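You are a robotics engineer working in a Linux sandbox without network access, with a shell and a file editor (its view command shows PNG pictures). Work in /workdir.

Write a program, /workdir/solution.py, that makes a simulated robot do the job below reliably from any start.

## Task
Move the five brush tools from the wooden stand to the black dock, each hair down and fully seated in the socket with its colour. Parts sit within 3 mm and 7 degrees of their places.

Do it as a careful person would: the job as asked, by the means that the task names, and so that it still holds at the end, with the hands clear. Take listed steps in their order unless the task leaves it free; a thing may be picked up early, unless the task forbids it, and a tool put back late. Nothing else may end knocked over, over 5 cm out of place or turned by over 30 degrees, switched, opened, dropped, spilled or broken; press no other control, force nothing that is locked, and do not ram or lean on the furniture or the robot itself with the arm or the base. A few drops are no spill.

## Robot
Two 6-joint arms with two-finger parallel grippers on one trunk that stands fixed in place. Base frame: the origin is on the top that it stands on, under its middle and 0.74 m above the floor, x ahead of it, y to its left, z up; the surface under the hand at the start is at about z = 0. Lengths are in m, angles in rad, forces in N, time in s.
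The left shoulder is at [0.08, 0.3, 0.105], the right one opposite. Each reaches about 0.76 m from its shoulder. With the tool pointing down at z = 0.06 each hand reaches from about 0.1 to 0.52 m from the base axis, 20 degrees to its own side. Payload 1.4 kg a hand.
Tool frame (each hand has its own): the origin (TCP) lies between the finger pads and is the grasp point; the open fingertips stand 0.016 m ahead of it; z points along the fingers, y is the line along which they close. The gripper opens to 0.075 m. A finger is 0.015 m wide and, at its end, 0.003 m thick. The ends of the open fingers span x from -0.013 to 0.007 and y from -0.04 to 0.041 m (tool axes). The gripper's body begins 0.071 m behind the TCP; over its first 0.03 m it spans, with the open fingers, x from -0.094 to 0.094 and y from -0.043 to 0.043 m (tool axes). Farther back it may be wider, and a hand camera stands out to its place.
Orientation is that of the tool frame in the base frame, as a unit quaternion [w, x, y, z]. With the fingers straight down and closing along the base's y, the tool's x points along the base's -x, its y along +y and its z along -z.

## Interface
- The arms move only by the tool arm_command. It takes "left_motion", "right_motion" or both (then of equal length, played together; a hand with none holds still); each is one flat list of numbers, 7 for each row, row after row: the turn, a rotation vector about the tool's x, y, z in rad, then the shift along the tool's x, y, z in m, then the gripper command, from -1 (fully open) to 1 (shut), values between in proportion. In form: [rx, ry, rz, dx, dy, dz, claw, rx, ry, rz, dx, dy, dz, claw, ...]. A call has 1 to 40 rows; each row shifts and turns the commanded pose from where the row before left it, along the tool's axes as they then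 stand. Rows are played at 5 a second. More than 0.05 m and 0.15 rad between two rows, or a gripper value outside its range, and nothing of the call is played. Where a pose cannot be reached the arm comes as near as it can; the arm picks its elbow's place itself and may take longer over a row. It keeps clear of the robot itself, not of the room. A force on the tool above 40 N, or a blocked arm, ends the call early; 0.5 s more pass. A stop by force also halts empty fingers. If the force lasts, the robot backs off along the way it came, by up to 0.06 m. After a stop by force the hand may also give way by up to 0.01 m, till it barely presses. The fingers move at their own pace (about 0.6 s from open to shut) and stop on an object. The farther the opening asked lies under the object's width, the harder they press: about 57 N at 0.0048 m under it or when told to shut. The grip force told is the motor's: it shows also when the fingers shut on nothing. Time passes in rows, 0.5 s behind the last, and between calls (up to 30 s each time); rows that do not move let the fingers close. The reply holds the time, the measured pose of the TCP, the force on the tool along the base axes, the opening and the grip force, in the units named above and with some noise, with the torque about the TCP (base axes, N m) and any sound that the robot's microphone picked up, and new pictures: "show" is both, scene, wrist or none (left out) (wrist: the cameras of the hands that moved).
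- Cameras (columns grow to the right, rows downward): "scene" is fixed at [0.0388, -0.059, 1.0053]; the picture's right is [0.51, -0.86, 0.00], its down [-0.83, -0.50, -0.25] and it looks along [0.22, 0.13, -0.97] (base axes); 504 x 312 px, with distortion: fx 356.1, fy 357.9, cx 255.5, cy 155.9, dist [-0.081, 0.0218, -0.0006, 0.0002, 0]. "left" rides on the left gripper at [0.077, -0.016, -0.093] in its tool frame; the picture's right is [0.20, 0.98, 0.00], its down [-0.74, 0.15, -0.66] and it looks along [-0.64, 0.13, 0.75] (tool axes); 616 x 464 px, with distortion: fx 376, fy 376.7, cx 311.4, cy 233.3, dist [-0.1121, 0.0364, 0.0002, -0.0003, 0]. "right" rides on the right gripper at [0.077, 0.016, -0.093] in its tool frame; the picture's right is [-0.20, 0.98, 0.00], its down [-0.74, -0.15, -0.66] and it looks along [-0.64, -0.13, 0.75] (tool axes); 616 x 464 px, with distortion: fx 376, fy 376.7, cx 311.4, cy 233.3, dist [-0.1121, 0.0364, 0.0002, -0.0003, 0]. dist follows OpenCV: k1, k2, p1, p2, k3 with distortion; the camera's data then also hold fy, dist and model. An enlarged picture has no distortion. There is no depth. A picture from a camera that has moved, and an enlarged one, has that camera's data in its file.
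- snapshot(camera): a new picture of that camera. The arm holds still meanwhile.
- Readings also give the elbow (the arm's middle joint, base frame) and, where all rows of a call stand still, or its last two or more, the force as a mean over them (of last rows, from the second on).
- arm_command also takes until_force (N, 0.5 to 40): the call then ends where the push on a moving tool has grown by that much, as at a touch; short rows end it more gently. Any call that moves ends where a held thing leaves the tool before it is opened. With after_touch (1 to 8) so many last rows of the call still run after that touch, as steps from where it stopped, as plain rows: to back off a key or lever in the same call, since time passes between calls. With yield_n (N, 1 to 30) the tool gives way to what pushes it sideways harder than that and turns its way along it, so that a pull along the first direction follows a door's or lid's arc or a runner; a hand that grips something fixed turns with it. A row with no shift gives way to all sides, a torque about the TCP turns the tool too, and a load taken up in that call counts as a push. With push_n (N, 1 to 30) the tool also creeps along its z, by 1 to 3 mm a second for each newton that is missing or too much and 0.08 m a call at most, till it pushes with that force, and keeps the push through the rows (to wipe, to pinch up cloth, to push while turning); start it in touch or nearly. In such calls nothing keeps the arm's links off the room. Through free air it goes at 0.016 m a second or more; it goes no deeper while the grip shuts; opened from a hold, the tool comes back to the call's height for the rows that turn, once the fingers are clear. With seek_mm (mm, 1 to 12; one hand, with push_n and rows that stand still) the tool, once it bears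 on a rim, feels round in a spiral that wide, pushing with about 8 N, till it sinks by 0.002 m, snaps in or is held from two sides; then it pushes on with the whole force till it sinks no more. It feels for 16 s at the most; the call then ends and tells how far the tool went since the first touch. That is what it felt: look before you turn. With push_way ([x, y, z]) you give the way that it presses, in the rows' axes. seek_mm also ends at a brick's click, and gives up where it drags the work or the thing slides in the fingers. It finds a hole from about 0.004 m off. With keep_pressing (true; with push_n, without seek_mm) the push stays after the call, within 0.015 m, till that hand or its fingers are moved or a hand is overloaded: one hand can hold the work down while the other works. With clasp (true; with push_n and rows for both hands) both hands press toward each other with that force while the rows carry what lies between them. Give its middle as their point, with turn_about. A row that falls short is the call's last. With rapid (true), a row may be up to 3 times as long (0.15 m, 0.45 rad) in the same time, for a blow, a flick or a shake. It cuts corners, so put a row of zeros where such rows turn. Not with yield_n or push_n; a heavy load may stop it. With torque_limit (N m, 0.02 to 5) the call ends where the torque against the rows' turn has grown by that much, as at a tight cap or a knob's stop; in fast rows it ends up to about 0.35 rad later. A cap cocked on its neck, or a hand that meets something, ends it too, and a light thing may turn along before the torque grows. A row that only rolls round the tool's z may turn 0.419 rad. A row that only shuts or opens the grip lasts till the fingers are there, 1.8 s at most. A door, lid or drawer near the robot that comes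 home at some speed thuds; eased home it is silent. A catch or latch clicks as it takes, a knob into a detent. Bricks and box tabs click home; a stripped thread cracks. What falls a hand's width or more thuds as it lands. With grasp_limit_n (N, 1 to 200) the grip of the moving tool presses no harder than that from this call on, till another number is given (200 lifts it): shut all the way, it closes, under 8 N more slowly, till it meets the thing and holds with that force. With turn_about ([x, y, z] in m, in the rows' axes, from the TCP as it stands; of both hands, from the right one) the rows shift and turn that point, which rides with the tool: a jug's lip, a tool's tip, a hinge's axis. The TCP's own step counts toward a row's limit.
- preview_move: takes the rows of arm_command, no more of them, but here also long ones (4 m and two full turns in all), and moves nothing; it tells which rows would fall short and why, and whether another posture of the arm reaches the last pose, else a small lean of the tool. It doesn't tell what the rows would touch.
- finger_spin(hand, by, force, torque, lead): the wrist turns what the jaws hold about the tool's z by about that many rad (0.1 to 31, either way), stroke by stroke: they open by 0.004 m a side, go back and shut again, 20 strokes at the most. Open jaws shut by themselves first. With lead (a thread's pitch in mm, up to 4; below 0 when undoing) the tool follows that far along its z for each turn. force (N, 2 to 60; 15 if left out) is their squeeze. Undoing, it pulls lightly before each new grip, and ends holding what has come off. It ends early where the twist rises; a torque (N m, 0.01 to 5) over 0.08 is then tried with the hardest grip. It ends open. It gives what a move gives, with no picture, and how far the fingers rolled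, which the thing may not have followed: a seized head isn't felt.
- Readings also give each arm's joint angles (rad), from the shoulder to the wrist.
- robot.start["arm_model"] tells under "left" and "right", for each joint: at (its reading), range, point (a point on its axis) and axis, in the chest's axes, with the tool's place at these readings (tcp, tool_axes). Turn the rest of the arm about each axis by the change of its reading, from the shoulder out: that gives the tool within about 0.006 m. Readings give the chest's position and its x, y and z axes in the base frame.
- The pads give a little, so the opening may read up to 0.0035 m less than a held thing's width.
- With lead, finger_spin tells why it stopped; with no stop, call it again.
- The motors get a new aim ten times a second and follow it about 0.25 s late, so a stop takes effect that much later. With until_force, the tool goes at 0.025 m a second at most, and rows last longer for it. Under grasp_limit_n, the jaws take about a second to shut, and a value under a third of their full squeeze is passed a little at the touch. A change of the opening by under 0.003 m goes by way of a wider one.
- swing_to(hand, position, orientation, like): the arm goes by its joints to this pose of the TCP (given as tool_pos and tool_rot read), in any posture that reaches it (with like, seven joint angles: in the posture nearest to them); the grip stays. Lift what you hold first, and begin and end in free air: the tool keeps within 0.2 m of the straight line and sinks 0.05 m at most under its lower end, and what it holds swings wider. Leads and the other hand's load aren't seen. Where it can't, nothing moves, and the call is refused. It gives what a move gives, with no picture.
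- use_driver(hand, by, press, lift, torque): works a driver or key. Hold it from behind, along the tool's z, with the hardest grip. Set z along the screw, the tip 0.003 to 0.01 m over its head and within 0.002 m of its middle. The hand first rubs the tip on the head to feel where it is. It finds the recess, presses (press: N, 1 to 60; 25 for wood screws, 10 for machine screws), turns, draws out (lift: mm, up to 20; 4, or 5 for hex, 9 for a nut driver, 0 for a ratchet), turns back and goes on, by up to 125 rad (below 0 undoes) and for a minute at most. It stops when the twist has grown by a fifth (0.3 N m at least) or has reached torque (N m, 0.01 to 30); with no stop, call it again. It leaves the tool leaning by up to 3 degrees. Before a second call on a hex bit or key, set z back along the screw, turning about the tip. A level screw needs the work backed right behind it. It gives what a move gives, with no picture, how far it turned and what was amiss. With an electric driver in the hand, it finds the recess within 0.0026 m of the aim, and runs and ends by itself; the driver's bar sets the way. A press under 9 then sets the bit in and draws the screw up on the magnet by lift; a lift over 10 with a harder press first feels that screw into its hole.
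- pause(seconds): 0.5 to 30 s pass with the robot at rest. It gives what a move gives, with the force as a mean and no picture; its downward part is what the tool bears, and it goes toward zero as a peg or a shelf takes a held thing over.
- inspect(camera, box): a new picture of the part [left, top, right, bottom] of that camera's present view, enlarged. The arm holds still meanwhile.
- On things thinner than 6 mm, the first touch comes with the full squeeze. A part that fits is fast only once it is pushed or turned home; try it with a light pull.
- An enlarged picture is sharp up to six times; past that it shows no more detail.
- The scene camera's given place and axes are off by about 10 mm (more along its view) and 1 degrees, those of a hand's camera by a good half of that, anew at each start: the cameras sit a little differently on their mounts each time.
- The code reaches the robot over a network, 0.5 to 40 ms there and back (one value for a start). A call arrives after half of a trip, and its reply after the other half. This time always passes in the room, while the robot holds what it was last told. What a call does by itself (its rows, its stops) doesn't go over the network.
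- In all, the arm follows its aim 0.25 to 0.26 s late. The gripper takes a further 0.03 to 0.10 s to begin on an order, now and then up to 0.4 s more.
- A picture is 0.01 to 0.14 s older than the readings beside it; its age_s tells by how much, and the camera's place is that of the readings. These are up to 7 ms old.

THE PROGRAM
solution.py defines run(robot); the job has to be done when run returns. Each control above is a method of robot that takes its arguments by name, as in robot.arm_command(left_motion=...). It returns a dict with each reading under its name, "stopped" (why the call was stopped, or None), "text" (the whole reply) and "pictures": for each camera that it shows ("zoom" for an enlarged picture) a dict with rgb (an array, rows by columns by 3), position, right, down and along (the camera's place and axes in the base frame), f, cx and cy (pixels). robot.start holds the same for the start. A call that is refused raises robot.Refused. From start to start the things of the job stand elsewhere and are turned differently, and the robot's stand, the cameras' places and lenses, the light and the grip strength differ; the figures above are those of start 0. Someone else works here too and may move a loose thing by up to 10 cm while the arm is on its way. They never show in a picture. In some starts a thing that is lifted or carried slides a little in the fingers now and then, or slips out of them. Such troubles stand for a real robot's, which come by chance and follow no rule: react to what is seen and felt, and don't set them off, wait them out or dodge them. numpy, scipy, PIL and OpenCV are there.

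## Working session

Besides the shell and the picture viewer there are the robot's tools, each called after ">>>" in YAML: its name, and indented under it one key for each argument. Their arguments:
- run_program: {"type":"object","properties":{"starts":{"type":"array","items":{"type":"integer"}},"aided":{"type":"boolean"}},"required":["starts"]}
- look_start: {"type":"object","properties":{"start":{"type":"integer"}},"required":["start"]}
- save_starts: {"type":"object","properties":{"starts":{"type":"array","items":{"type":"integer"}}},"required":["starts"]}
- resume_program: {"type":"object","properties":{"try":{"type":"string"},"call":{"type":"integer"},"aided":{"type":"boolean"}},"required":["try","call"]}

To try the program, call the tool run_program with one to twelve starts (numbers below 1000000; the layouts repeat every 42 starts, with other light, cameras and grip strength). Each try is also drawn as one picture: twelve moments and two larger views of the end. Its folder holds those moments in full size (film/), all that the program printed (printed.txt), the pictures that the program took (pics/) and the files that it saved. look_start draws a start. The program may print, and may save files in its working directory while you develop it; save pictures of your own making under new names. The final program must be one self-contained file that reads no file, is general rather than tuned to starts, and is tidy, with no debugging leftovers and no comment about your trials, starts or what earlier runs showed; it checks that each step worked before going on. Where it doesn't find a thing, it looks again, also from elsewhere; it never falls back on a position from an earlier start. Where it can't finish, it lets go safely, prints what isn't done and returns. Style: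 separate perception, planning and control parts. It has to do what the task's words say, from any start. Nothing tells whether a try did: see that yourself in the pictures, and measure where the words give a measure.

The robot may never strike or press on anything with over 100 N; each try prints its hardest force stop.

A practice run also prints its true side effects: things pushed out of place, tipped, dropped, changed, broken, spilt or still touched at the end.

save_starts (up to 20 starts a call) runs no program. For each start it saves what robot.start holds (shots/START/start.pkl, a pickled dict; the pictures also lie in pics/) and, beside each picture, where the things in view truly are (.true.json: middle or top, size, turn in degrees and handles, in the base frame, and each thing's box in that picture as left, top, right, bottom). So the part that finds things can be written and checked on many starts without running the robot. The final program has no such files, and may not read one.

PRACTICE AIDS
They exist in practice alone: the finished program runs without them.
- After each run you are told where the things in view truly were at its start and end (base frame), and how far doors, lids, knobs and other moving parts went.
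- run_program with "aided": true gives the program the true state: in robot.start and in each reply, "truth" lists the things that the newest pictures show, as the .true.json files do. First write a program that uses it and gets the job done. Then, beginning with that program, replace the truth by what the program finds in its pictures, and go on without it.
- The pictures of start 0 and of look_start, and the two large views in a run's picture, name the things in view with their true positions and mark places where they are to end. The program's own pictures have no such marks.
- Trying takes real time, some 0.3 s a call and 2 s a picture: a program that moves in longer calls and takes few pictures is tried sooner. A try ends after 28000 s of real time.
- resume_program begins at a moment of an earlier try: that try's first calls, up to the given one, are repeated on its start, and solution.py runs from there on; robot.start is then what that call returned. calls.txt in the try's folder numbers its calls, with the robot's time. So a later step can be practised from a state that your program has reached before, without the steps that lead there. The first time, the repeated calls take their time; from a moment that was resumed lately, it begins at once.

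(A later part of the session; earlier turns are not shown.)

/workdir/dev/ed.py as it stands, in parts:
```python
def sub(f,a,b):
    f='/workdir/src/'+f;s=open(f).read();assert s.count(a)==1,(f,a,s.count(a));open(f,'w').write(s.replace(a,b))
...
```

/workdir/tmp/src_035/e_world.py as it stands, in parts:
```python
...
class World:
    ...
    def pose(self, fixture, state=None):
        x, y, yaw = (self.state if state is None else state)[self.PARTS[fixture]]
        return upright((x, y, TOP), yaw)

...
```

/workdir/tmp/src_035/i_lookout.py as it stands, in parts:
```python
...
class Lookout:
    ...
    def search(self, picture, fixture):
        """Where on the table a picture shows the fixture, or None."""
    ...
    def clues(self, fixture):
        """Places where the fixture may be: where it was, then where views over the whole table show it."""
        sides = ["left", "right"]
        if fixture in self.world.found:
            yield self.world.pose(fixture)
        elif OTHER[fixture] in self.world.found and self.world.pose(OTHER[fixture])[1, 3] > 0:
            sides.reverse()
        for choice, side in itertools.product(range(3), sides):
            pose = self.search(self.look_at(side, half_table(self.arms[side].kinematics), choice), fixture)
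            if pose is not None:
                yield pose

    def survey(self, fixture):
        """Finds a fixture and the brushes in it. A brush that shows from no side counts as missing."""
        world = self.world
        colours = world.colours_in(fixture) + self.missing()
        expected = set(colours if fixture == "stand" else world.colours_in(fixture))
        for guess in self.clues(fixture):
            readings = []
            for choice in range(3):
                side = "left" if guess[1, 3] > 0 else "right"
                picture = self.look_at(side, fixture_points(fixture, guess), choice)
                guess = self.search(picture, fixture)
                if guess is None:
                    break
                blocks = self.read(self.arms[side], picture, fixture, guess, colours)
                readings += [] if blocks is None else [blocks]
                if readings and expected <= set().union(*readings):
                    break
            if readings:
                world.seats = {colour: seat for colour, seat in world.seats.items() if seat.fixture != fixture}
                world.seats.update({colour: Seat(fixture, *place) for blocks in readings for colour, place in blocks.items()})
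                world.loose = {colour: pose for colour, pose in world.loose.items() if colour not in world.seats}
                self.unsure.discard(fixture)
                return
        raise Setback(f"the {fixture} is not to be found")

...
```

```bash
cd /workdir/dev && cat > /tmp/e.py <<'EOF'
from ed import *
sub('i_lookout.py','''        """Places where the fixture may be: where it was, then where views over the whole table show it."""
        sides = ["left", "right"]
        if fixture in self.world.found:
            yield self.world.pose(fixture)
''','''        """Places where the fixture may be: where it was, then where views over the whole table show it.

        Each comes with whether it is exact, as the known place of the screwed-down dock is.
        """
        sides = ["left", "right"]
        if fixture in self.world.found:
            yield self.world.pose(fixture), fixture == "dock"
''')
sub('i_lookout.py','''            if pose is not None:
                yield pose

    def survey''','''            if pose is not None:
                yield pose, False

    def survey''')
sub('i_lookout.py','''        for guess in self.clues(fixture):''','''        for guess, exact in self.clues(fixture):''')
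sub('i_lookout.py','''                guess = self.search(picture, fixture)
                if guess is None:
                    break
''','''                guess = guess if exact else self.search(picture, fixture)
                if picture is None or guess is None:
                    break
''')
EOF
python - < /tmp/e.py; cat dbg.py; cat P.py
```

```text
"""Dev wrapper: runs src with logging to dbg.txt, overlays and a record of all replies."""
import P,traceback,functools,os
from P import *
LOG=[];REC=[];CUR={'n':0,'t':0,'pic':None}
def log(*a): LOG.append('[%d %.0f] '%(CUR['n'],CUR['t'])+' '.join(map(str,a)))
class Proxy:
    def __init__(s,r):
        s.r=r;s.start=dict(r.start);s.Refused=r.Refused;s.start['pictures']=dict(s.start.get('pictures',{}))
        for a in('left','right'):
            if a not in s.start['pictures']: s.start['pictures'][a]=r.snapshot(camera=a)['pictures'][a]
        REC.append(('start',{},s.start))
    def __getattr__(s,n):
        def f(**k):
            rep=getattr(s.r,n)(**k);CUR['n']+=1;CUR['t']=rep.get('t',CUR['t']);REC.append((n,k,rep))
            if rep.get('stopped'): log('STOPPED',rep['stopped'])
            snd=[l for l in rep.get('text','').split('\n') if 'sound' in l.lower() or 'hear' in l.lower()]
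            if snd: log('SOUND',snd)
            return rep
        return f
def wrap(owner,name,after=None,before=None):
    if not hasattr(owner,name): return
    f=getattr(owner,name)
    def g(*a,**k):
        if before: before(*a,**k)
        try: r=f(*a,**k)
        except P.Setback as e:
            if not hasattr(e,'logged'): e.logged=1;log('SETBACK in',name,':',e)
            raise
        if after: after(r,*a,**k)
        return r
    setattr(owner,name,g)
def overlay(p,shape,others):
    if not SAVE: return
    p._im=draw(p,[shape],others,1.0,im=getattr(p,'_im',None));cv2.imwrite('o%03d.jpg'%CUR['n'],p._im)
SAVE=True
def a_fix(r,p,shape,guess,others,*a): log('  fixture %.2f %d'%(r.share,r.count),fmt(offset(guess,r.pose)));p._im=None;overlay(p,shape.placed(r.pose),others);FIX.append((CUR['n'],p.pose,p.hidden.astype(bool),shape,guess,others,tuple(r)))
HELD=[];FIX=[]
def a_held(r,p,c,tool,guess,others):
    tr=[(x['centre'],x['tilt']) for x in REC[-1][2].get('truth',[]) if x['name'].startswith(c)]
    log('  held',fmt(offset(tool,r@inverse(guess)@tool)),'lean %.1f'%np.degrees(lean_of(r)),tr)
    HELD.append((CUR['n'],c,inverse(tool)@p.pose,tool,inverse(tool)@guess,CUR.get('G')))
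wrap(P.Job,'grasp',after=lambda r,job,arm,*a:CUR.update(G=arm.load))
def a_block(r,p,c,guess,others,*a):
    if not CUR.get('quiet'): log('  block',c,'%.2f %d'%(r.share,r.count),fmt(offset(guess,r.pose)))
def b_rb(*a): CUR['quiet']=1
def a_rb(r,*a): CUR['quiet']=0;log('  blocks',{c:(int(i),round(np.degrees(f)%180)) for c,(i,f) in r.items()})
def a_play(r,arm,cmds,**k): log('    play',arm.side[0],len(cmds),'z %.4f'%arm.pose[2,3],'lag',fmt(np.r_[offset(arm.command,arm.read_pose)[:3],arm.read_pose[:3,3]-arm.command[:3,3]]),arm.reading('wrist_force'),arm.opening,k or '')
def a_settle(r,arm,pose,point=(0,0,0),*a,**k): log('  settled',np.round((moved(arm.pose,point)-moved(pose,point))*1e3,1),'%.1f'%np.degrees(gap(arm.pose,pose)[1]))
wrap(P,'locate_fixture',a_fix);wrap(P,'locate_held',a_held);wrap(P,'locate_block',a_block);wrap(P,'read_blocks',a_rb,b_rb)
wrap(P,'locate_mount',lambda r,d,m,o:log('  mount %.2f'%r.share,fmt(offset(m,r.pose))))
wrap(P,'search_table',lambda r,*a:log('  table %.2f'%r[0],np.round(r[1][:2,3],3).tolist(),'%.0f'%np.degrees(yaw_of(r[1]))))
wrap(P,'read_labels',lambda r,*a:log('  labels',r))
wrap(P.Planner,'next_move',lambda m,*a:log('MOVE',m and (m.colour,m.side,grip_across(m.grip),round(np.degrees(math.acos(-m.grip[2,2]))),m.target.fixture,int(m.target.index))))
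wrap(P.Planner,'refuge',lambda m,*a:a[-1]<0 and log('REFUGE',m))
def pz(b): return b is not None and (np.round(b[:3,3],3).tolist(),'axis',np.round(b[:3,2],2).tolist(),'xz %.2f'%b[2,0])
def tr_of(c): return [(x['centre'],x['tilt'],x['yaw']) for x in REC[-1][2].get('truth',[]) if x['name'].startswith(c)]
def a_spot(r,ps):
    if r[0]>0.9 or len(ps)>1: log('  spot',len(ps),'%.2f'%r[0],pz(r[1]))
    if len(ps)>1: p=ps[-1].picture;p._im=None;overlay(p,head_shape(CUR.get('c','red')).placed(r[1]),ps[0].others)
wrap(P,'patches_in',lambda r,p,c,*a:CUR.update(c=c));wrap(P,'fit_brush',a_spot);wrap(P.Lookout,'find_loose',lambda r,L,c:log('FOUND',r,r and pz(L.world.loose[c]),tr_of(c)));wrap(P,'locate_loose',lambda r,p,c,*a:log('  loose',np.round(moved(r.pose,(0,0,-.011)),4).tolist(),tr_of(c)))
wrap(P.Rescue,'choices',lambda r,R,b,e:(CUR.update(R=R),r or log('TAKE None')));wrap(P.Job,'gather',before=lambda J,arm,c,h,w:log('TAKE',arm.side,(h.kind,round(np.degrees(tilt_of(h.grip))),'w %.3f cost %.2f'%(h.width,CUR['R'].access(arm.side,J.world.loose[c],h)))));wrap(P.Arm,'can_come',lambda r,*a:r or log('  refused',REC[-1][2].get('text','')[:150]))
wrap(P.Rescue,'clearing',lambda r,*a:log('CLEARING',pz(r)));wrap(P.Rescue,'way_out',lambda r,*a:log('  way out',np.round(r,3).tolist()))
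wrap(P.Arm,'play',a_play);wrap(P.Arm,'settle',a_settle)
for n in('travel','head_for','aim','follow','take_hold'): wrap(P.Arm,n)
for C in(P.Job,P.Lookout):
  for n in dir(C):
    if n[0]!='_' and n not in('patches','take','take_in','over','missing','obstacles','search','clues','step','read','work','planner') and callable(getattr(C,n)): wrap(C,n,before=functools.partial(lambda n,*a,**k:log(n.upper(),*[x for x in a if isinstance(x,(str,int))]),n))
def run(robot):
    t0=time.time()
    try: P.run(Proxy(robot))
    except BaseException: log(traceback.format_exc());print(traceback.format_exc()[-110:])
    finally:
        open('dbg.txt','w').write('\n'.join(LOG)+'\n')
        for n,k,r in REC:
            for p in r.get('pictures',{}).values(): p['rgb']=np.asarray(p['rgb'],np.uint8)
        pickle.dump(REC,open('rec.pkl','wb'));pickle.dump(HELD,open('held.pkl','wb'));pickle.dump([(*x[:2],np.packbits(x[2]),*x[3:]) for x in FIX],open('fix.pkl','wb'));print('real %.0f s'%(time.time()-t0),'setbacks',sum('SETBACK' in l for l in LOG))
import glob,pickle,json,sys,time
from scipy.optimize import least_squares
for _f in sorted(glob.glob('/workdir/src/*.py')): exec(compile(open(_f).read(),_f,'exec'))
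np.set_printoptions(suppress=True,linewidth=200,precision=2)
def draw(picture,shapes,others=(),scale=2,reach=3,im=None):
    if im is None: im=cv2.resize((picture.rgb[:,:,::-1]**0.8*255).astype(np.uint8),None,fx=scale,fy=scale,interpolation=cv2.INTER_CUBIC)
    for sh in shapes:
        e=expected_edges(picture,sh,others);px=e.pixels
        if not len(px): continue
        d,f=find_edges(picture,e,reach)
        for p,dd,ff in zip(px,d,f):
            c=(0,255,0) if ff and abs(dd)<1.5 else (0,165,255) if ff else (255,0,255)
            cv2.circle(im,tuple(np.int32(((p+0.5)*scale-0.5)*16)),20,c,-1,cv2.LINE_AA,4)
    return im
def tool_of(r,a):
    q=r[a+'_tool_rot'];return frame(Rotation.from_quat([*q[1:],q[0]]).as_matrix(),r[a+'_tool_pos'])
def fmt(s): return str(np.round(np.r_[np.degrees(s[:3]),np.array(s[3:])*1e3],1))
def sheet(path,ims,cols):
    ims=list(ims)
    while len(ims)%cols: ims.append(np.zeros_like(ims[0]))
    cv2.imwrite(path,np.vstack([np.hstack(ims[r:r+cols]) for r in range(0,len(ims),cols)]))
```

```bash
cd /workdir && cat src/b_shapes.py src/c_vision.py
```

```text
# ---------------------------------------------------------------- shapes of the things

COLOURS = ("red", "yellow", "green", "blue", "white")
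SURFACES = COLOURS + ("paint", "wood", "not wood", "dark", "any")

# A brush's frame lies under the middle of its block, x along the long side. The frames of the
# stand and the dock lie in the middle of their top faces, x along the long side.
BLOCK = (0.036, 0.028, 0.034)
TENON = (0.024, 0.016, 0.012)
BLOCK_MIDDLE = np.array([0, 0, BLOCK[2] / 2])
KNOB = 0.0036
KNOB_TOP = 0.0414
FERRULE_DROP = 0.0254
BRUSH_DROP = 0.0635
SHAFT = 0.007

TOP = 0.082
STAND = (0.23, 0.12)
STAND_BOARD = 0.012
DOCK = (0.308, 0.056)
DOCK_PLATE = 0.012
DOCK_LEG = 0.008
DOCK_FOOT = (0.348, 0.069, 0.003)
SOCKET_PITCH = 0.058
LABEL = (0.040, 0.0128)
OPENINGS = {
    "stand": np.array([(-0.075, 0.032, 0), (0, 0.032, 0), (0.075, 0.032, 0), (-0.0375, -0.032, 0), (0.0375, -0.032, 0)]),
    "dock": np.array([(index * SOCKET_PITCH, 0, 0) for index in range(-2, 3)]),
}

FULL_OPENING = 0.075
# Outline of the finger on the +y side in tool axes, y counted from its inner face: up the inner
# edge, over the tip and down the outer edge.
FINGER_OUTLINE = np.array([
    (-0.0441, 0.0003, -0.0346), (-0.0075, -0.0003, 0.0134), (0.0030, 0.0, 0.0159),
    (0.0065, 0.0019, 0.0160), (0.0072, 0.0066, -0.0134), (0.0081, 0.0169, -0.0405)])
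FINGER_ROOT = np.array([(0.009, 0.027, -0.058), (0.009, 0.0, -0.058), (-0.065, 0.0, -0.062), (-0.065, 0.027, -0.062)])
# Where the left hand's camera is meant to sit on its gripper; the right one is its mirror image.
LEFT_MOUNT = frame(Rotation.from_matrix(np.array([[0.202, 0.979, 0.0], [-0.739, 0.152, -0.657],
                                                  [-0.643, 0.133, 0.754]]).T).as_matrix(), (0.0775, -0.0161, -0.0932))
MOUNTS = {"left": LEFT_MOUNT, "right": np.diag([1.0, -1, 1, 1]) @ LEFT_MOUNT @ np.diag([-1.0, 1, 1, 1])}


class Box:
    """A box of one surface, with edges rounded by some radius. Without a surface it only hides things."""

    def __init__(self, surface, size, middle, rounding=0.0, pose=None, outlined=True):
        self.surface, self.half, self.rounding, self.outlined = surface, np.array(size) / 2, rounding, outlined
        self.pose = frame(place=middle) if pose is None else pose @ frame(place=middle)
        self.into = inverse(self.pose)

    def placed(self, pose):
        return Box(self.surface, 2 * self.half, (0, 0, 0), self.rounding, pose @ self.pose, self.outlined)

    def corners(self):
        return moved(self.pose, np.array(list(itertools.product((-1, 1), repeat=3))) * self.half)

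    def entry(self, eye, points):
        """Where the rays from eye to points enter the box, as a share of their length; else inf."""
        start = moved(self.into, eye)
        rays = moved(self.into, points) - start
        rays[np.abs(rays) < 1e-9] = 1e-9
        half = self.half - 0.4 * self.rounding
        one, other = (-half - start) / rays, (half - start) / rays
        near, far = np.minimum(one, other).max(axis=-1), np.maximum(one, other).min(axis=-1)
        return np.where((near < far) & (far > 0), near, np.inf)

    def distance(self, points):
        """How far the points lie outside the box; below zero inside."""
        beyond = np.abs(moved(self.into, points)) - self.half + self.rounding
        return np.linalg.norm(np.maximum(beyond, 0), axis=-1) + np.minimum(beyond.max(axis=-1), 0) - self.rounding

    def outline(self, eye):
        """Its silhouette from eye, as (start, end, outward, surface) lines."""
        start = moved(self.into, eye)
        core = self.half - self.rounding
        for axis, one, other in itertools.product(range(3), (-1, 1), (-1, 1)):
            first, second = (axis + 1) % 3, (axis + 2) % 3
            if (one * start[first] > self.half[first]) == (other * start[second] > self.half[second]):
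                continue
            corner, along = np.zeros(3), np.eye(3)[axis]
            corner[[first, second]] = one * core[first], other * core[second]
            outward = np.cross(along, corner - start)
            outward *= np.sign(outward @ corner) / np.linalg.norm(outward)
            corner += self.rounding * outward
            yield (moved(self.pose, corner - core[axis] * along), moved(self.pose, corner + core[axis] * along),
                   self.pose[:3, :3] @ outward, self.surface)


TABLE = Box(None, (3, 3, 0.1), (0, 0, -0.05))


class Shape:
    """What a camera sees of a thing: boxes, lines drawn on their faces, and spots of known surface."""

    def __init__(self, boxes=(), lines=(), spots=()):
        self.boxes, self.lines, self.spots = list(boxes), list(lines), list(spots)

    def placed(self, pose):
        rot = pose[:3, :3]
        return Shape([box.placed(pose) for box in self.boxes],
                     [(moved(pose, start), moved(pose, end), rot @ outward, surface, rot @ normal)
                      for start, end, outward, surface, normal in self.lines],
                     [(moved(pose, point), surface) for point, surface in self.spots])

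    def __add__(self, other):
        return Shape(self.boxes + other.boxes, self.lines + other.lines, self.spots + other.spots)

    def edges(self, eye):
        """Lines to be expected from eye, as (start, end, outward, surface)."""
        for box in self.boxes:
            if box.surface and box.outlined:
                yield from box.outline(eye)
        for start, end, outward, surface, normal in self.lines:
            sight = eye - start
            if sight @ normal > 0.15 * np.linalg.norm(sight):
                yield start, end, outward, surface


def block_shape(colour):
    """A brush as far as it shows when it sits in a hole or socket."""
    spots = [(np.array([x, y, z]), colour) for x in (-0.012, 0.012) for y in (-0.009, 0.009) for z in (0.012, 0.028)]
    return Shape([Box(colour, BLOCK, (0, 0, BLOCK[2] / 2), 0.002)], spots=spots)


def head_shape(colour):
    """A brush's block with the tenon under it."""
    return block_shape(colour) + Shape([Box(colour, np.add(TENON, (0, 0, 0.006)), (0, 0, 0.003 - TENON[2] / 2), 0.0025)])


def brush_shape(colour):
    shaft = Box(None, (SHAFT, SHAFT, BRUSH_DROP - TENON[2]), (0, 0, -(BRUSH_DROP + TENON[2]) / 2))
    return head_shape(colour) + Shape([shaft])


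def held_shape(colour, eye):
    """A brush with the lines across it, from knob to hair, that tell how it leans toward or away from the eye."""
    axis = int(abs(eye[1]) > abs(eye[0]))
    front, across, up = np.sign(eye[axis]) * np.eye(3)[axis], np.eye(3)[1 - axis], np.eye(3)[2]
    half, lines = BLOCK[axis] / 2, []
    for forward, height, width in (
            (0, KNOB_TOP, 0.002), (KNOB / 2, BLOCK[2], 0.002), (0.0004 - half, BLOCK[2], 0.02),
            (half - 0.0005, BLOCK[2] + 0.0003, 0.02), (half, 0.0008, 0.02),
            (TENON[axis] / 2 - 0.0007, 0.0003 - TENON[2], 0.01), (SHAFT / 2, -FERRULE_DROP, 0.003), (0, -BRUSH_DROP, 0.002)):
        middle = forward * front + height * up
        lines.append((middle - across * width / 2, middle + across * width / 2, up, "any", front))
    return head_shape(colour) + Shape(lines=lines)


def unknown_block_shape():
    """A block of any colour that may be turned any way."""
    spots = [(np.array([x, y, z]), "paint") for x in (-0.008, 0.008) for y in (-0.008, 0.008) for z in (0.012, 0.03)]
    return Shape([Box(None, (0.04, 0.04, BLOCK[2]), (0, 0, BLOCK[2] / 2))], spots=spots)


def stand_shape():
    length, width = STAND
    boxes = [Box("wood", (length, width, STAND_BOARD), (0, 0, z)) for z in (-STAND_BOARD / 2, STAND_BOARD / 2 - TOP)]
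    boxes += [Box("wood", (STAND_BOARD, width, TOP), (side * (length - STAND_BOARD) / 2, 0, -TOP / 2))
              for side in (-1, 1)]
    spots = [(np.array([x, y, 0]), "wood") for x in np.linspace(-0.108, 0.108, 7) for y in (-0.054, 0, 0.054)]
    around = [(x, y) for x in np.linspace(-0.1, 0.1, 5) for y in (-0.073, 0.073)]
    around += [(x, y) for x in (-0.128, 0.128) for y in (-0.045, 0, 0.045)]
    return Shape(boxes, spots=spots + [(np.array([x, y, 0]), "not wood") for x, y in around])


def dock_shape(colours):
    """The dock, with a label wrapped over the plate's rim on both sides of each socket."""
    length, width = DOCK
    boxes = [Box("dark", (length, width, DOCK_PLATE), (0, 0, -DOCK_PLATE / 2), outlined=False),
             Box("dark", DOCK_FOOT, (0, 0, DOCK_FOOT[2] / 2 - TOP))]
    boxes += [Box("dark", (DOCK_LEG, width, TOP), (side * (length - DOCK_LEG) / 2, 0, -TOP / 2)) for side in (-1, 1)]
    along, across, up = np.eye(3)
    cuts = [-length / 2, *(x + end * LABEL[0] / 2 for x in OPENINGS["dock"][:, 0] for end in (-1, 1)), length / 2]
    surfaces = ["dark", *(surface for colour in colours for surface in (colour, "dark"))]
    lines, spots = [], []
    for (start, end, surface), out in itertools.product(zip(cuts, cuts[1:], surfaces), (-across, across)):
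        rim = np.outer((start, end), along) + out * width / 2
        inner, lower = rim - out * LABEL[1], rim - up * DOCK_PLATE
        lines += [(*lower, -up, surface, out), (*rim, out, surface, -out)]
        spots += [(point, surface) for point in np.linspace(*(rim + inner) / 2, 5)[1::2]]
        if surface != "dark":
            lines.append((*inner, -out, surface, up))
            for corner, outward in enumerate((-along, along)):
                lines += [(inner[corner], rim[corner], outward, surface, up), (lower[corner], rim[corner], outward, surface, out)]
    spots += [(socket + side * along * SOCKET_PITCH / 3, "dark") for socket in OPENINGS["dock"] for side in (-1, 1)]
    return Shape(boxes, lines, spots)


def fingers_shape(opening, eye):
    """The outlines of both fingers, in tool axes, as the hand's camera at eye sees them."""
    lines = []
    for side in (-1, 1):
        outline = finger_corners(side, opening)[:len(FINGER_OUTLINE)]
        for start, end in zip(outline, outline[1:]):
            outward = np.cross(end - start, start - eye)
            outward *= np.sign(outward @ (start - outline.mean(axis=0))) / np.linalg.norm(outward)
            lines.append((start, end, outward, "dark", (eye - start) / np.linalg.norm(eye - start)))
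    return Shape(lines=lines)


def finger_corners(side, opening):
    return (np.vstack([FINGER_OUTLINE, FINGER_ROOT]) + (0, opening / 2, 0)) * (1, side, 1)


def hand_spheres(mount, opening):
    """Middles (tool axes) and radii of spheres that cover the hand and some room around it."""
    spheres = [(*mount[:3, 3], 0.024)]
    spheres += [(*point, 0.016) for point in np.linspace(mount[:3, 3], (0, 0, -0.1), 5)]
    spheres += [(x, y, -0.086, 0.024) for x in (-0.08, -0.04, 0) for y in (-0.03, 0, 0.03)]
    spheres += [(-0.044, 0, z, 0.05) for z in (-0.13, -0.17)]
    for side in (-1, 1):
        corners = finger_corners(side, opening)
        spheres += [(*point, 0.0025) for pair in zip(corners, corners[1:]) for point in np.linspace(*pair, 3, False)]
    spheres = np.array(spheres)
    return spheres[:, :3], spheres[:, 3]
# ---------------------------------------------------------------- perception: pictures and fitting

def ramp(value, zero, one):
    return np.clip((value - zero) / (one - zero), 0, 1)


def surface_maps(rgb):
    """For each kind of surface, how much each pixel looks like it, from 0 to 1."""
    hue, sat, val = cv2.split(cv2.cvtColor(rgb, cv2.COLOR_RGB2HSV))

    def within(middle, width, fade):
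        return ramp(np.abs((hue - middle + 180) % 360 - 180), width + fade, width)

    level = np.clip(np.percentile(val, 80) / 0.7, 0.7, 1.25)
    lit, bluish = ramp(val, 0.09, 0.15), within(210, 30, 20)
    white = ramp(sat + 0.2 * bluish, 0.38, 0.28) * ramp(val / level, 0.38, 0.5)
    dark = ramp(val / level, 0.45, 0.33) * ramp(sat * val, 0.12, 0.07)
    wood = within(30, 9, 5) * ramp(sat, 0.26, 0.36) * ramp(sat, 0.85, 0.72) * ramp(val, 0.12, 0.2)
    vivid = [within(0, 11, 6) * ramp(sat, 0.42, 0.55) * lit,
             within(51, 11, 4) * ramp(sat + ramp(hue, 42, 50) * 0.2, 0.55, 0.68) * lit,
             within(120, 35, 20) * ramp(sat, 0.22, 0.34) * lit,
             within(228, 12, 6) * ramp(sat + ramp(hue, 215, 224) * 0.1, 0.42, 0.54) * lit]
    paint = np.max([*vivid, 0.5 * white], axis=0)
    return dict(zip(SURFACES, np.float32([*vivid, white, paint, wood, 1 - wood, dark, np.full_like(val, 0.5)])))


def sampled(image, pixels):
    """Values of the image at a two-dimensional array of pixels; zero outside it."""
    return cv2.remap(image, pixels.astype(np.float32), None, cv2.INTER_LINEAR)


class Picture:
    """A picture with its lens, the pose of its camera and what its pixels look like."""

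    def __init__(self, data, pose=None):
        self.rgb = cv2.GaussianBlur(np.float32(data["rgb"]) / 255, (0, 0), 0.8)
        self.size = np.array(self.rgb.shape[1::-1])
        self.focal = np.array([data["f"], data.get("fy", data["f"])])
        self.centre = np.array([data["cx"], data["cy"]])
        self.dist = data.get("dist", np.zeros(5))
        if pose is None:
            axes = np.array([data["right"], data["down"], data["along"]]).T
            pose = frame(Rotation.from_matrix(axes).as_matrix(), data["position"])
        self.pose = pose
        self.maps = surface_maps(self.rgb)
        self.hidden = np.zeros(self.rgb.shape[:2], np.uint8)

    @property
    def eye(self):
        return self.pose[:3, 3]

    def bending(self, flat):
        square = (flat ** 2).sum(axis=-1, keepdims=True)
        return 1 + self.dist[0] * square + self.dist[1] * square ** 2

    def project(self, points):
        seen = moved(inverse(self.pose), points)
        flat = np.clip(seen[..., :2] / np.maximum(seen[..., 2:], 1e-3), -3, 3)
        return np.where(seen[..., 2:] > 0.01, self.centre + self.focal * flat * self.bending(flat), -1e4)

    def rays(self, pixels):
        """Unit vectors from the eye through the pixels."""
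        flat = bent = (pixels - self.centre) / self.focal
        for _ in range(5):
            flat = bent / self.bending(flat)
        rays = np.c_[flat, np.ones(len(flat))] @ self.pose[:3, :3].T
        return rays / np.linalg.norm(rays, axis=1, keepdims=True)

    def frames(self, pixels, border):
        return ((pixels > border) & (pixels < self.size - 1 - border)).all(axis=-1)

    def shows(self, pixels):
        """Which pixels lie in the picture and are not behind the hand's own fingers."""
        column, row = np.moveaxis(np.clip(pixels, 0, self.size - 1).astype(int), -1, 0)
        return self.frames(pixels, 4) & (self.hidden[row, column] == 0)

    def hide(self, points):
        hull = cv2.convexHull(np.int32(self.project(points)))
        cv2.fillConvexPoly(self.hidden, hull, 1)
        cv2.polylines(self.hidden, [hull], True, 1, 7)

    def copy(self):
        picture = copy.copy(self)
        picture.hidden = self.hidden.copy()
        return picture

    def endings(self, surface, blur):
        """For each pixel, a vector of about unit length at most along which the surface ends there.

        Any surface ends wherever the colour changes from one row to the next.
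        """
        if surface == "any":
            change = np.linalg.norm(np.gradient(cv2.blur(self.rgb, (3, 1)), axis=0), axis=2)
            slopes = np.dstack([0 * change, change / (cv2.dilate(change, np.ones((11, 1))) + 0.025) / 2])
        else:
            slopes = -np.dstack(np.gradient(self.maps[surface])[::-1])
        slopes[self.hidden > 0] = 0
        return cv2.GaussianBlur(slopes, (0, 0), blur) * math.sqrt(2 * math.pi * (1 + blur ** 2))

    def likeness_at(self, surface, points, others=()):
        """How much those of the points that are in view look like the surface."""
        pixels = self.project(points)
        clear = self.shows(pixels)
        for box in others:
            clear &= box.entry(self.eye, points) > 0.975
        return sampled(self.maps[surface], pixels[None, clear]).mean() if clear.any() else 0.0


# A thing's pose as a picture shows it, with the share and the number of its edge points that agree.
Fit = namedtuple("Fit", "pose share count")
# Points along edges: in space, in the picture, the way out of the surface there, and what each counts.
Edges = namedtuple("Edges", "points pixels normals surfaces weights")


def even_steps(picture, start, end):
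    """Shares of a line's length that lie a few pixels apart in the picture, and that length in pixels."""
    near, far = np.linalg.norm([start - picture.eye, end - picture.eye], axis=1)
    angle = math.acos(np.clip((start - picture.eye) @ (end - picture.eye) / (near * far), -1, 1 - 1e-12))
    count = max(2, int(angle * picture.focal[0] / 5))
    sines = np.sin(angle * np.arange(1, count + 1) / (count + 1))
    return near * sines / (near * sines + far * sines[::-1]), angle * picture.focal[0]


def expected_edges(picture, shape, others, border=None):
    """Those edges of a placed shape that the picture should show, or with border, nearly show."""
    rows = []
    for start, end, outward, surface in shape.edges(picture.eye):
        shares, length = even_steps(picture, start, end)
        weight = 1.0 if surface == "any" else min(1.0, length / 30) * max(1.0, length / 100)
        rows += [(*(start + share * (end - start)), *(end - start), *outward, SURFACES.index(surface), weight / len(shares))
                 for share in shares]
    rows = np.array(rows).reshape(-1, 11)
    pixels = picture.project(rows[:, :3])
    rows = rows[picture.shows(pixels) if border is None else picture.frames(pixels, -border)]
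    for box in shape.boxes + list(others):
        entry = box.entry(picture.eye, rows[:, :3] + 0.001 * rows[:, 6:9])
        alike = rows[:, 9] == SURFACES.index(box.surface) if box.surface else False
        rows = rows[(entry > 0.975) & ~(alike & np.isfinite(entry))]
    points, along, outward = rows[:, :3], rows[:, 3:6], rows[:, 6:9]
    pixels = picture.project(points)
    tangents = picture.project(points + 0.01 * along) - pixels
    normals = tangents[:, ::-1] * (1, -1) / (np.linalg.norm(tangents, axis=1, keepdims=True) + 1e-12)
    normals *= np.sign(((picture.project(points + 0.001 * outward) - pixels) * normals).sum(axis=1))[:, None]
    return Edges(points, pixels, normals, rows[:, 9].astype(int), rows[:, 10])


def find_edges(picture, edges, reach):
    """How far along each normal the surface really ends, and whether an end was found at all."""
    _, pixels, normals, surfaces, _ = edges
    steps = np.arange(-reach - 4, reach + 4.01, 0.5)
    track = pixels[:, None] + steps[:, None] * normals[:, None]
    colour, like = sampled(picture.rgb, track), np.zeros(track.shape[:2], np.float32)
    for surface in set(surfaces):
        like[surfaces == surface] = sampled(picture.maps[SURFACES[surface]], track[surfaces == surface])
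    like = cv2.blur(like, (4, 1))
    change = np.zeros_like(like)
    change[:, 1:-1] = np.linalg.norm(colour[:, 2:] - colour[:, :-2], axis=2)
    peak = (change[:, 8:-8] >= change[:, 7:-9]) & (change[:, 8:-8] >= change[:, 9:-7])
    inside, outside = like[:, 3:-13], like[:, 14:-2]
    score = peak * inside * (1 - 0.85 * outside) * ramp(change[:, 8:-8], 0.008, 0.06)
    score *= picture.shows(track[:, 8:-8]) * np.exp(-0.7 * (steps[8:-8] / reach) ** 2)
    best, index = score.argmax(axis=1) + 8, np.arange(len(score))[:, None]
    window = best[:, None] + np.arange(-3, 4)
    weights = change[index, window] ** 3 + 1e-12
    return (weights * steps[window]).sum(axis=1) / weights.sum(axis=1), score.max(axis=1) > 0.12


def covariance_of(*spreads):
    return np.diag(np.square(spreads))


def fit_pose(picture, shape, guess, doubt, reaches, pivot=None, others=(), start=None):
    """Moves a shape from the guess, or from start, until its edges lie on those of the picture.

    doubt is the covariance of the guess: turns about the pivot's axes, then shifts along them.
    """
    pivot = guess if pivot is None else pivot
    local, stiffness = inverse(pivot) @ guess, np.linalg.inv(doubt)
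    step = np.zeros(6) if start is None else offset(pivot, start @ inverse(local))
    for reach in reaches:
        now = nudged(pivot, step)
        edges = expected_edges(picture, shape.placed(now @ local), others)
        if len(edges.points) < 12:
            return Fit(guess, 0.0, 0)
        distances, found = find_edges(picture, edges, reach)
        trials = [moved(nudged(pivot, step + 1e-5 * unit) @ inverse(now), edges.points) for unit in np.eye(6)]
        slopes = ((picture.project(np.array(trials)) - edges.pixels) * edges.normals).sum(axis=2).T / 1e-5
        change = np.zeros(6)
        for width in np.geomspace(reach, max(0.7, reach / 5), 5):
            weights = found * edges.weights / (1 + ((distances - slopes @ change) / width) ** 2) ** 2 / (0.7 * width)
            change = np.linalg.solve(slopes.T @ (weights[:, None] * slopes) + stiffness,
                                     slopes.T @ (weights * distances) - stiffness @ step)
        step += change
    agree = found & (np.abs(distances - slopes @ change) < 1.5)
    return Fit(nudged(pivot, step) @ local, np.average(agree, weights=edges.weights), int(agree.sum()))


def search_pose(picture, shape, guess, doubt, blur, pivot, others=()):
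    """Narrows a swarm of poses around the guess down to that at which the shape's edges show best."""
    edges = expected_edges(picture, shape.placed(guess), others, border=10 * blur)
    thinning = 1 + len(edges.points) // 250
    points, _, normals, surfaces, weights = (column[::thinning] for column in edges)
    points, pulls = moved(inverse(pivot), points), normals * weights[:, None] * thinning
    random, spread = np.random.default_rng(0), np.linalg.cholesky(doubt)
    swarm = random.normal(size=(6000, 6))
    for share, survivors in ((1.0, 200), (0.6, 60), (0.35, 20), (0.25, 10), (0.2, 5)):
        steps = swarm @ spread.T
        places = points @ Rotation.from_rotvec(steps[:, :3]).as_matrix().transpose(0, 2, 1) + steps[:, None, 3:]
        pixels = picture.project(moved(pivot, places))
        scores = -0.1 * (swarm ** 2).sum(axis=1)
        for surface in set(surfaces):
            own = surfaces == surface
            scores += np.einsum("nmi,mi->n", sampled(picture.endings(SURFACES[surface], blur * share), pixels[:, own]),
                                pulls[own])
        best = swarm[np.argsort(-scores)[:survivors]]
        swarm = np.vstack([best, np.repeat(best, 1800 // survivors, axis=0) + random.normal(size=(1800, 6)) * 0.2 * share])
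    return nudged(pivot, spread @ best[0]) @ inverse(pivot) @ guess


def search_table(picture, shape, yaws, step=0.003):
    """The upright pose at the fixtures' height, anywhere before the robot, that the picture shows best."""
    border = round(0.17 / step)
    xs, ys = np.arange(-0.05, 0.67, step), np.arange(-0.62, 0.62, step)
    planes = {}
    for point, surface in shape.spots:
        if (surface, point[2]) not in planes:
            places = np.stack(np.meshgrid(xs, ys, TOP + point[2], indexing="ij"), axis=-1)[:, :, 0]
            planes[surface, point[2]] = sampled(picture.maps[surface], picture.project(places))
    best = (0.0, np.eye(4))
    for yaw in yaws:
        found, rot = {}, rotation([0, 0, yaw])
        for point, surface in shape.spots:
            row, column = border + np.rint(rot @ point / step)[:2].astype(int)
            found.setdefault(surface, []).append(
                planes[surface, point[2]][row:row + len(xs) - 2 * border, column:column + len(ys) - 2 * border])
        scores = np.prod([sum(values) / len(values) for values in found.values()], axis=0)
        row, column = np.unravel_index(scores.argmax(), scores.shape)
        if scores.max() > best[0]:
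            best = scores.max(), upright((xs[border + row], ys[border + column], TOP), yaw)
    return best
```

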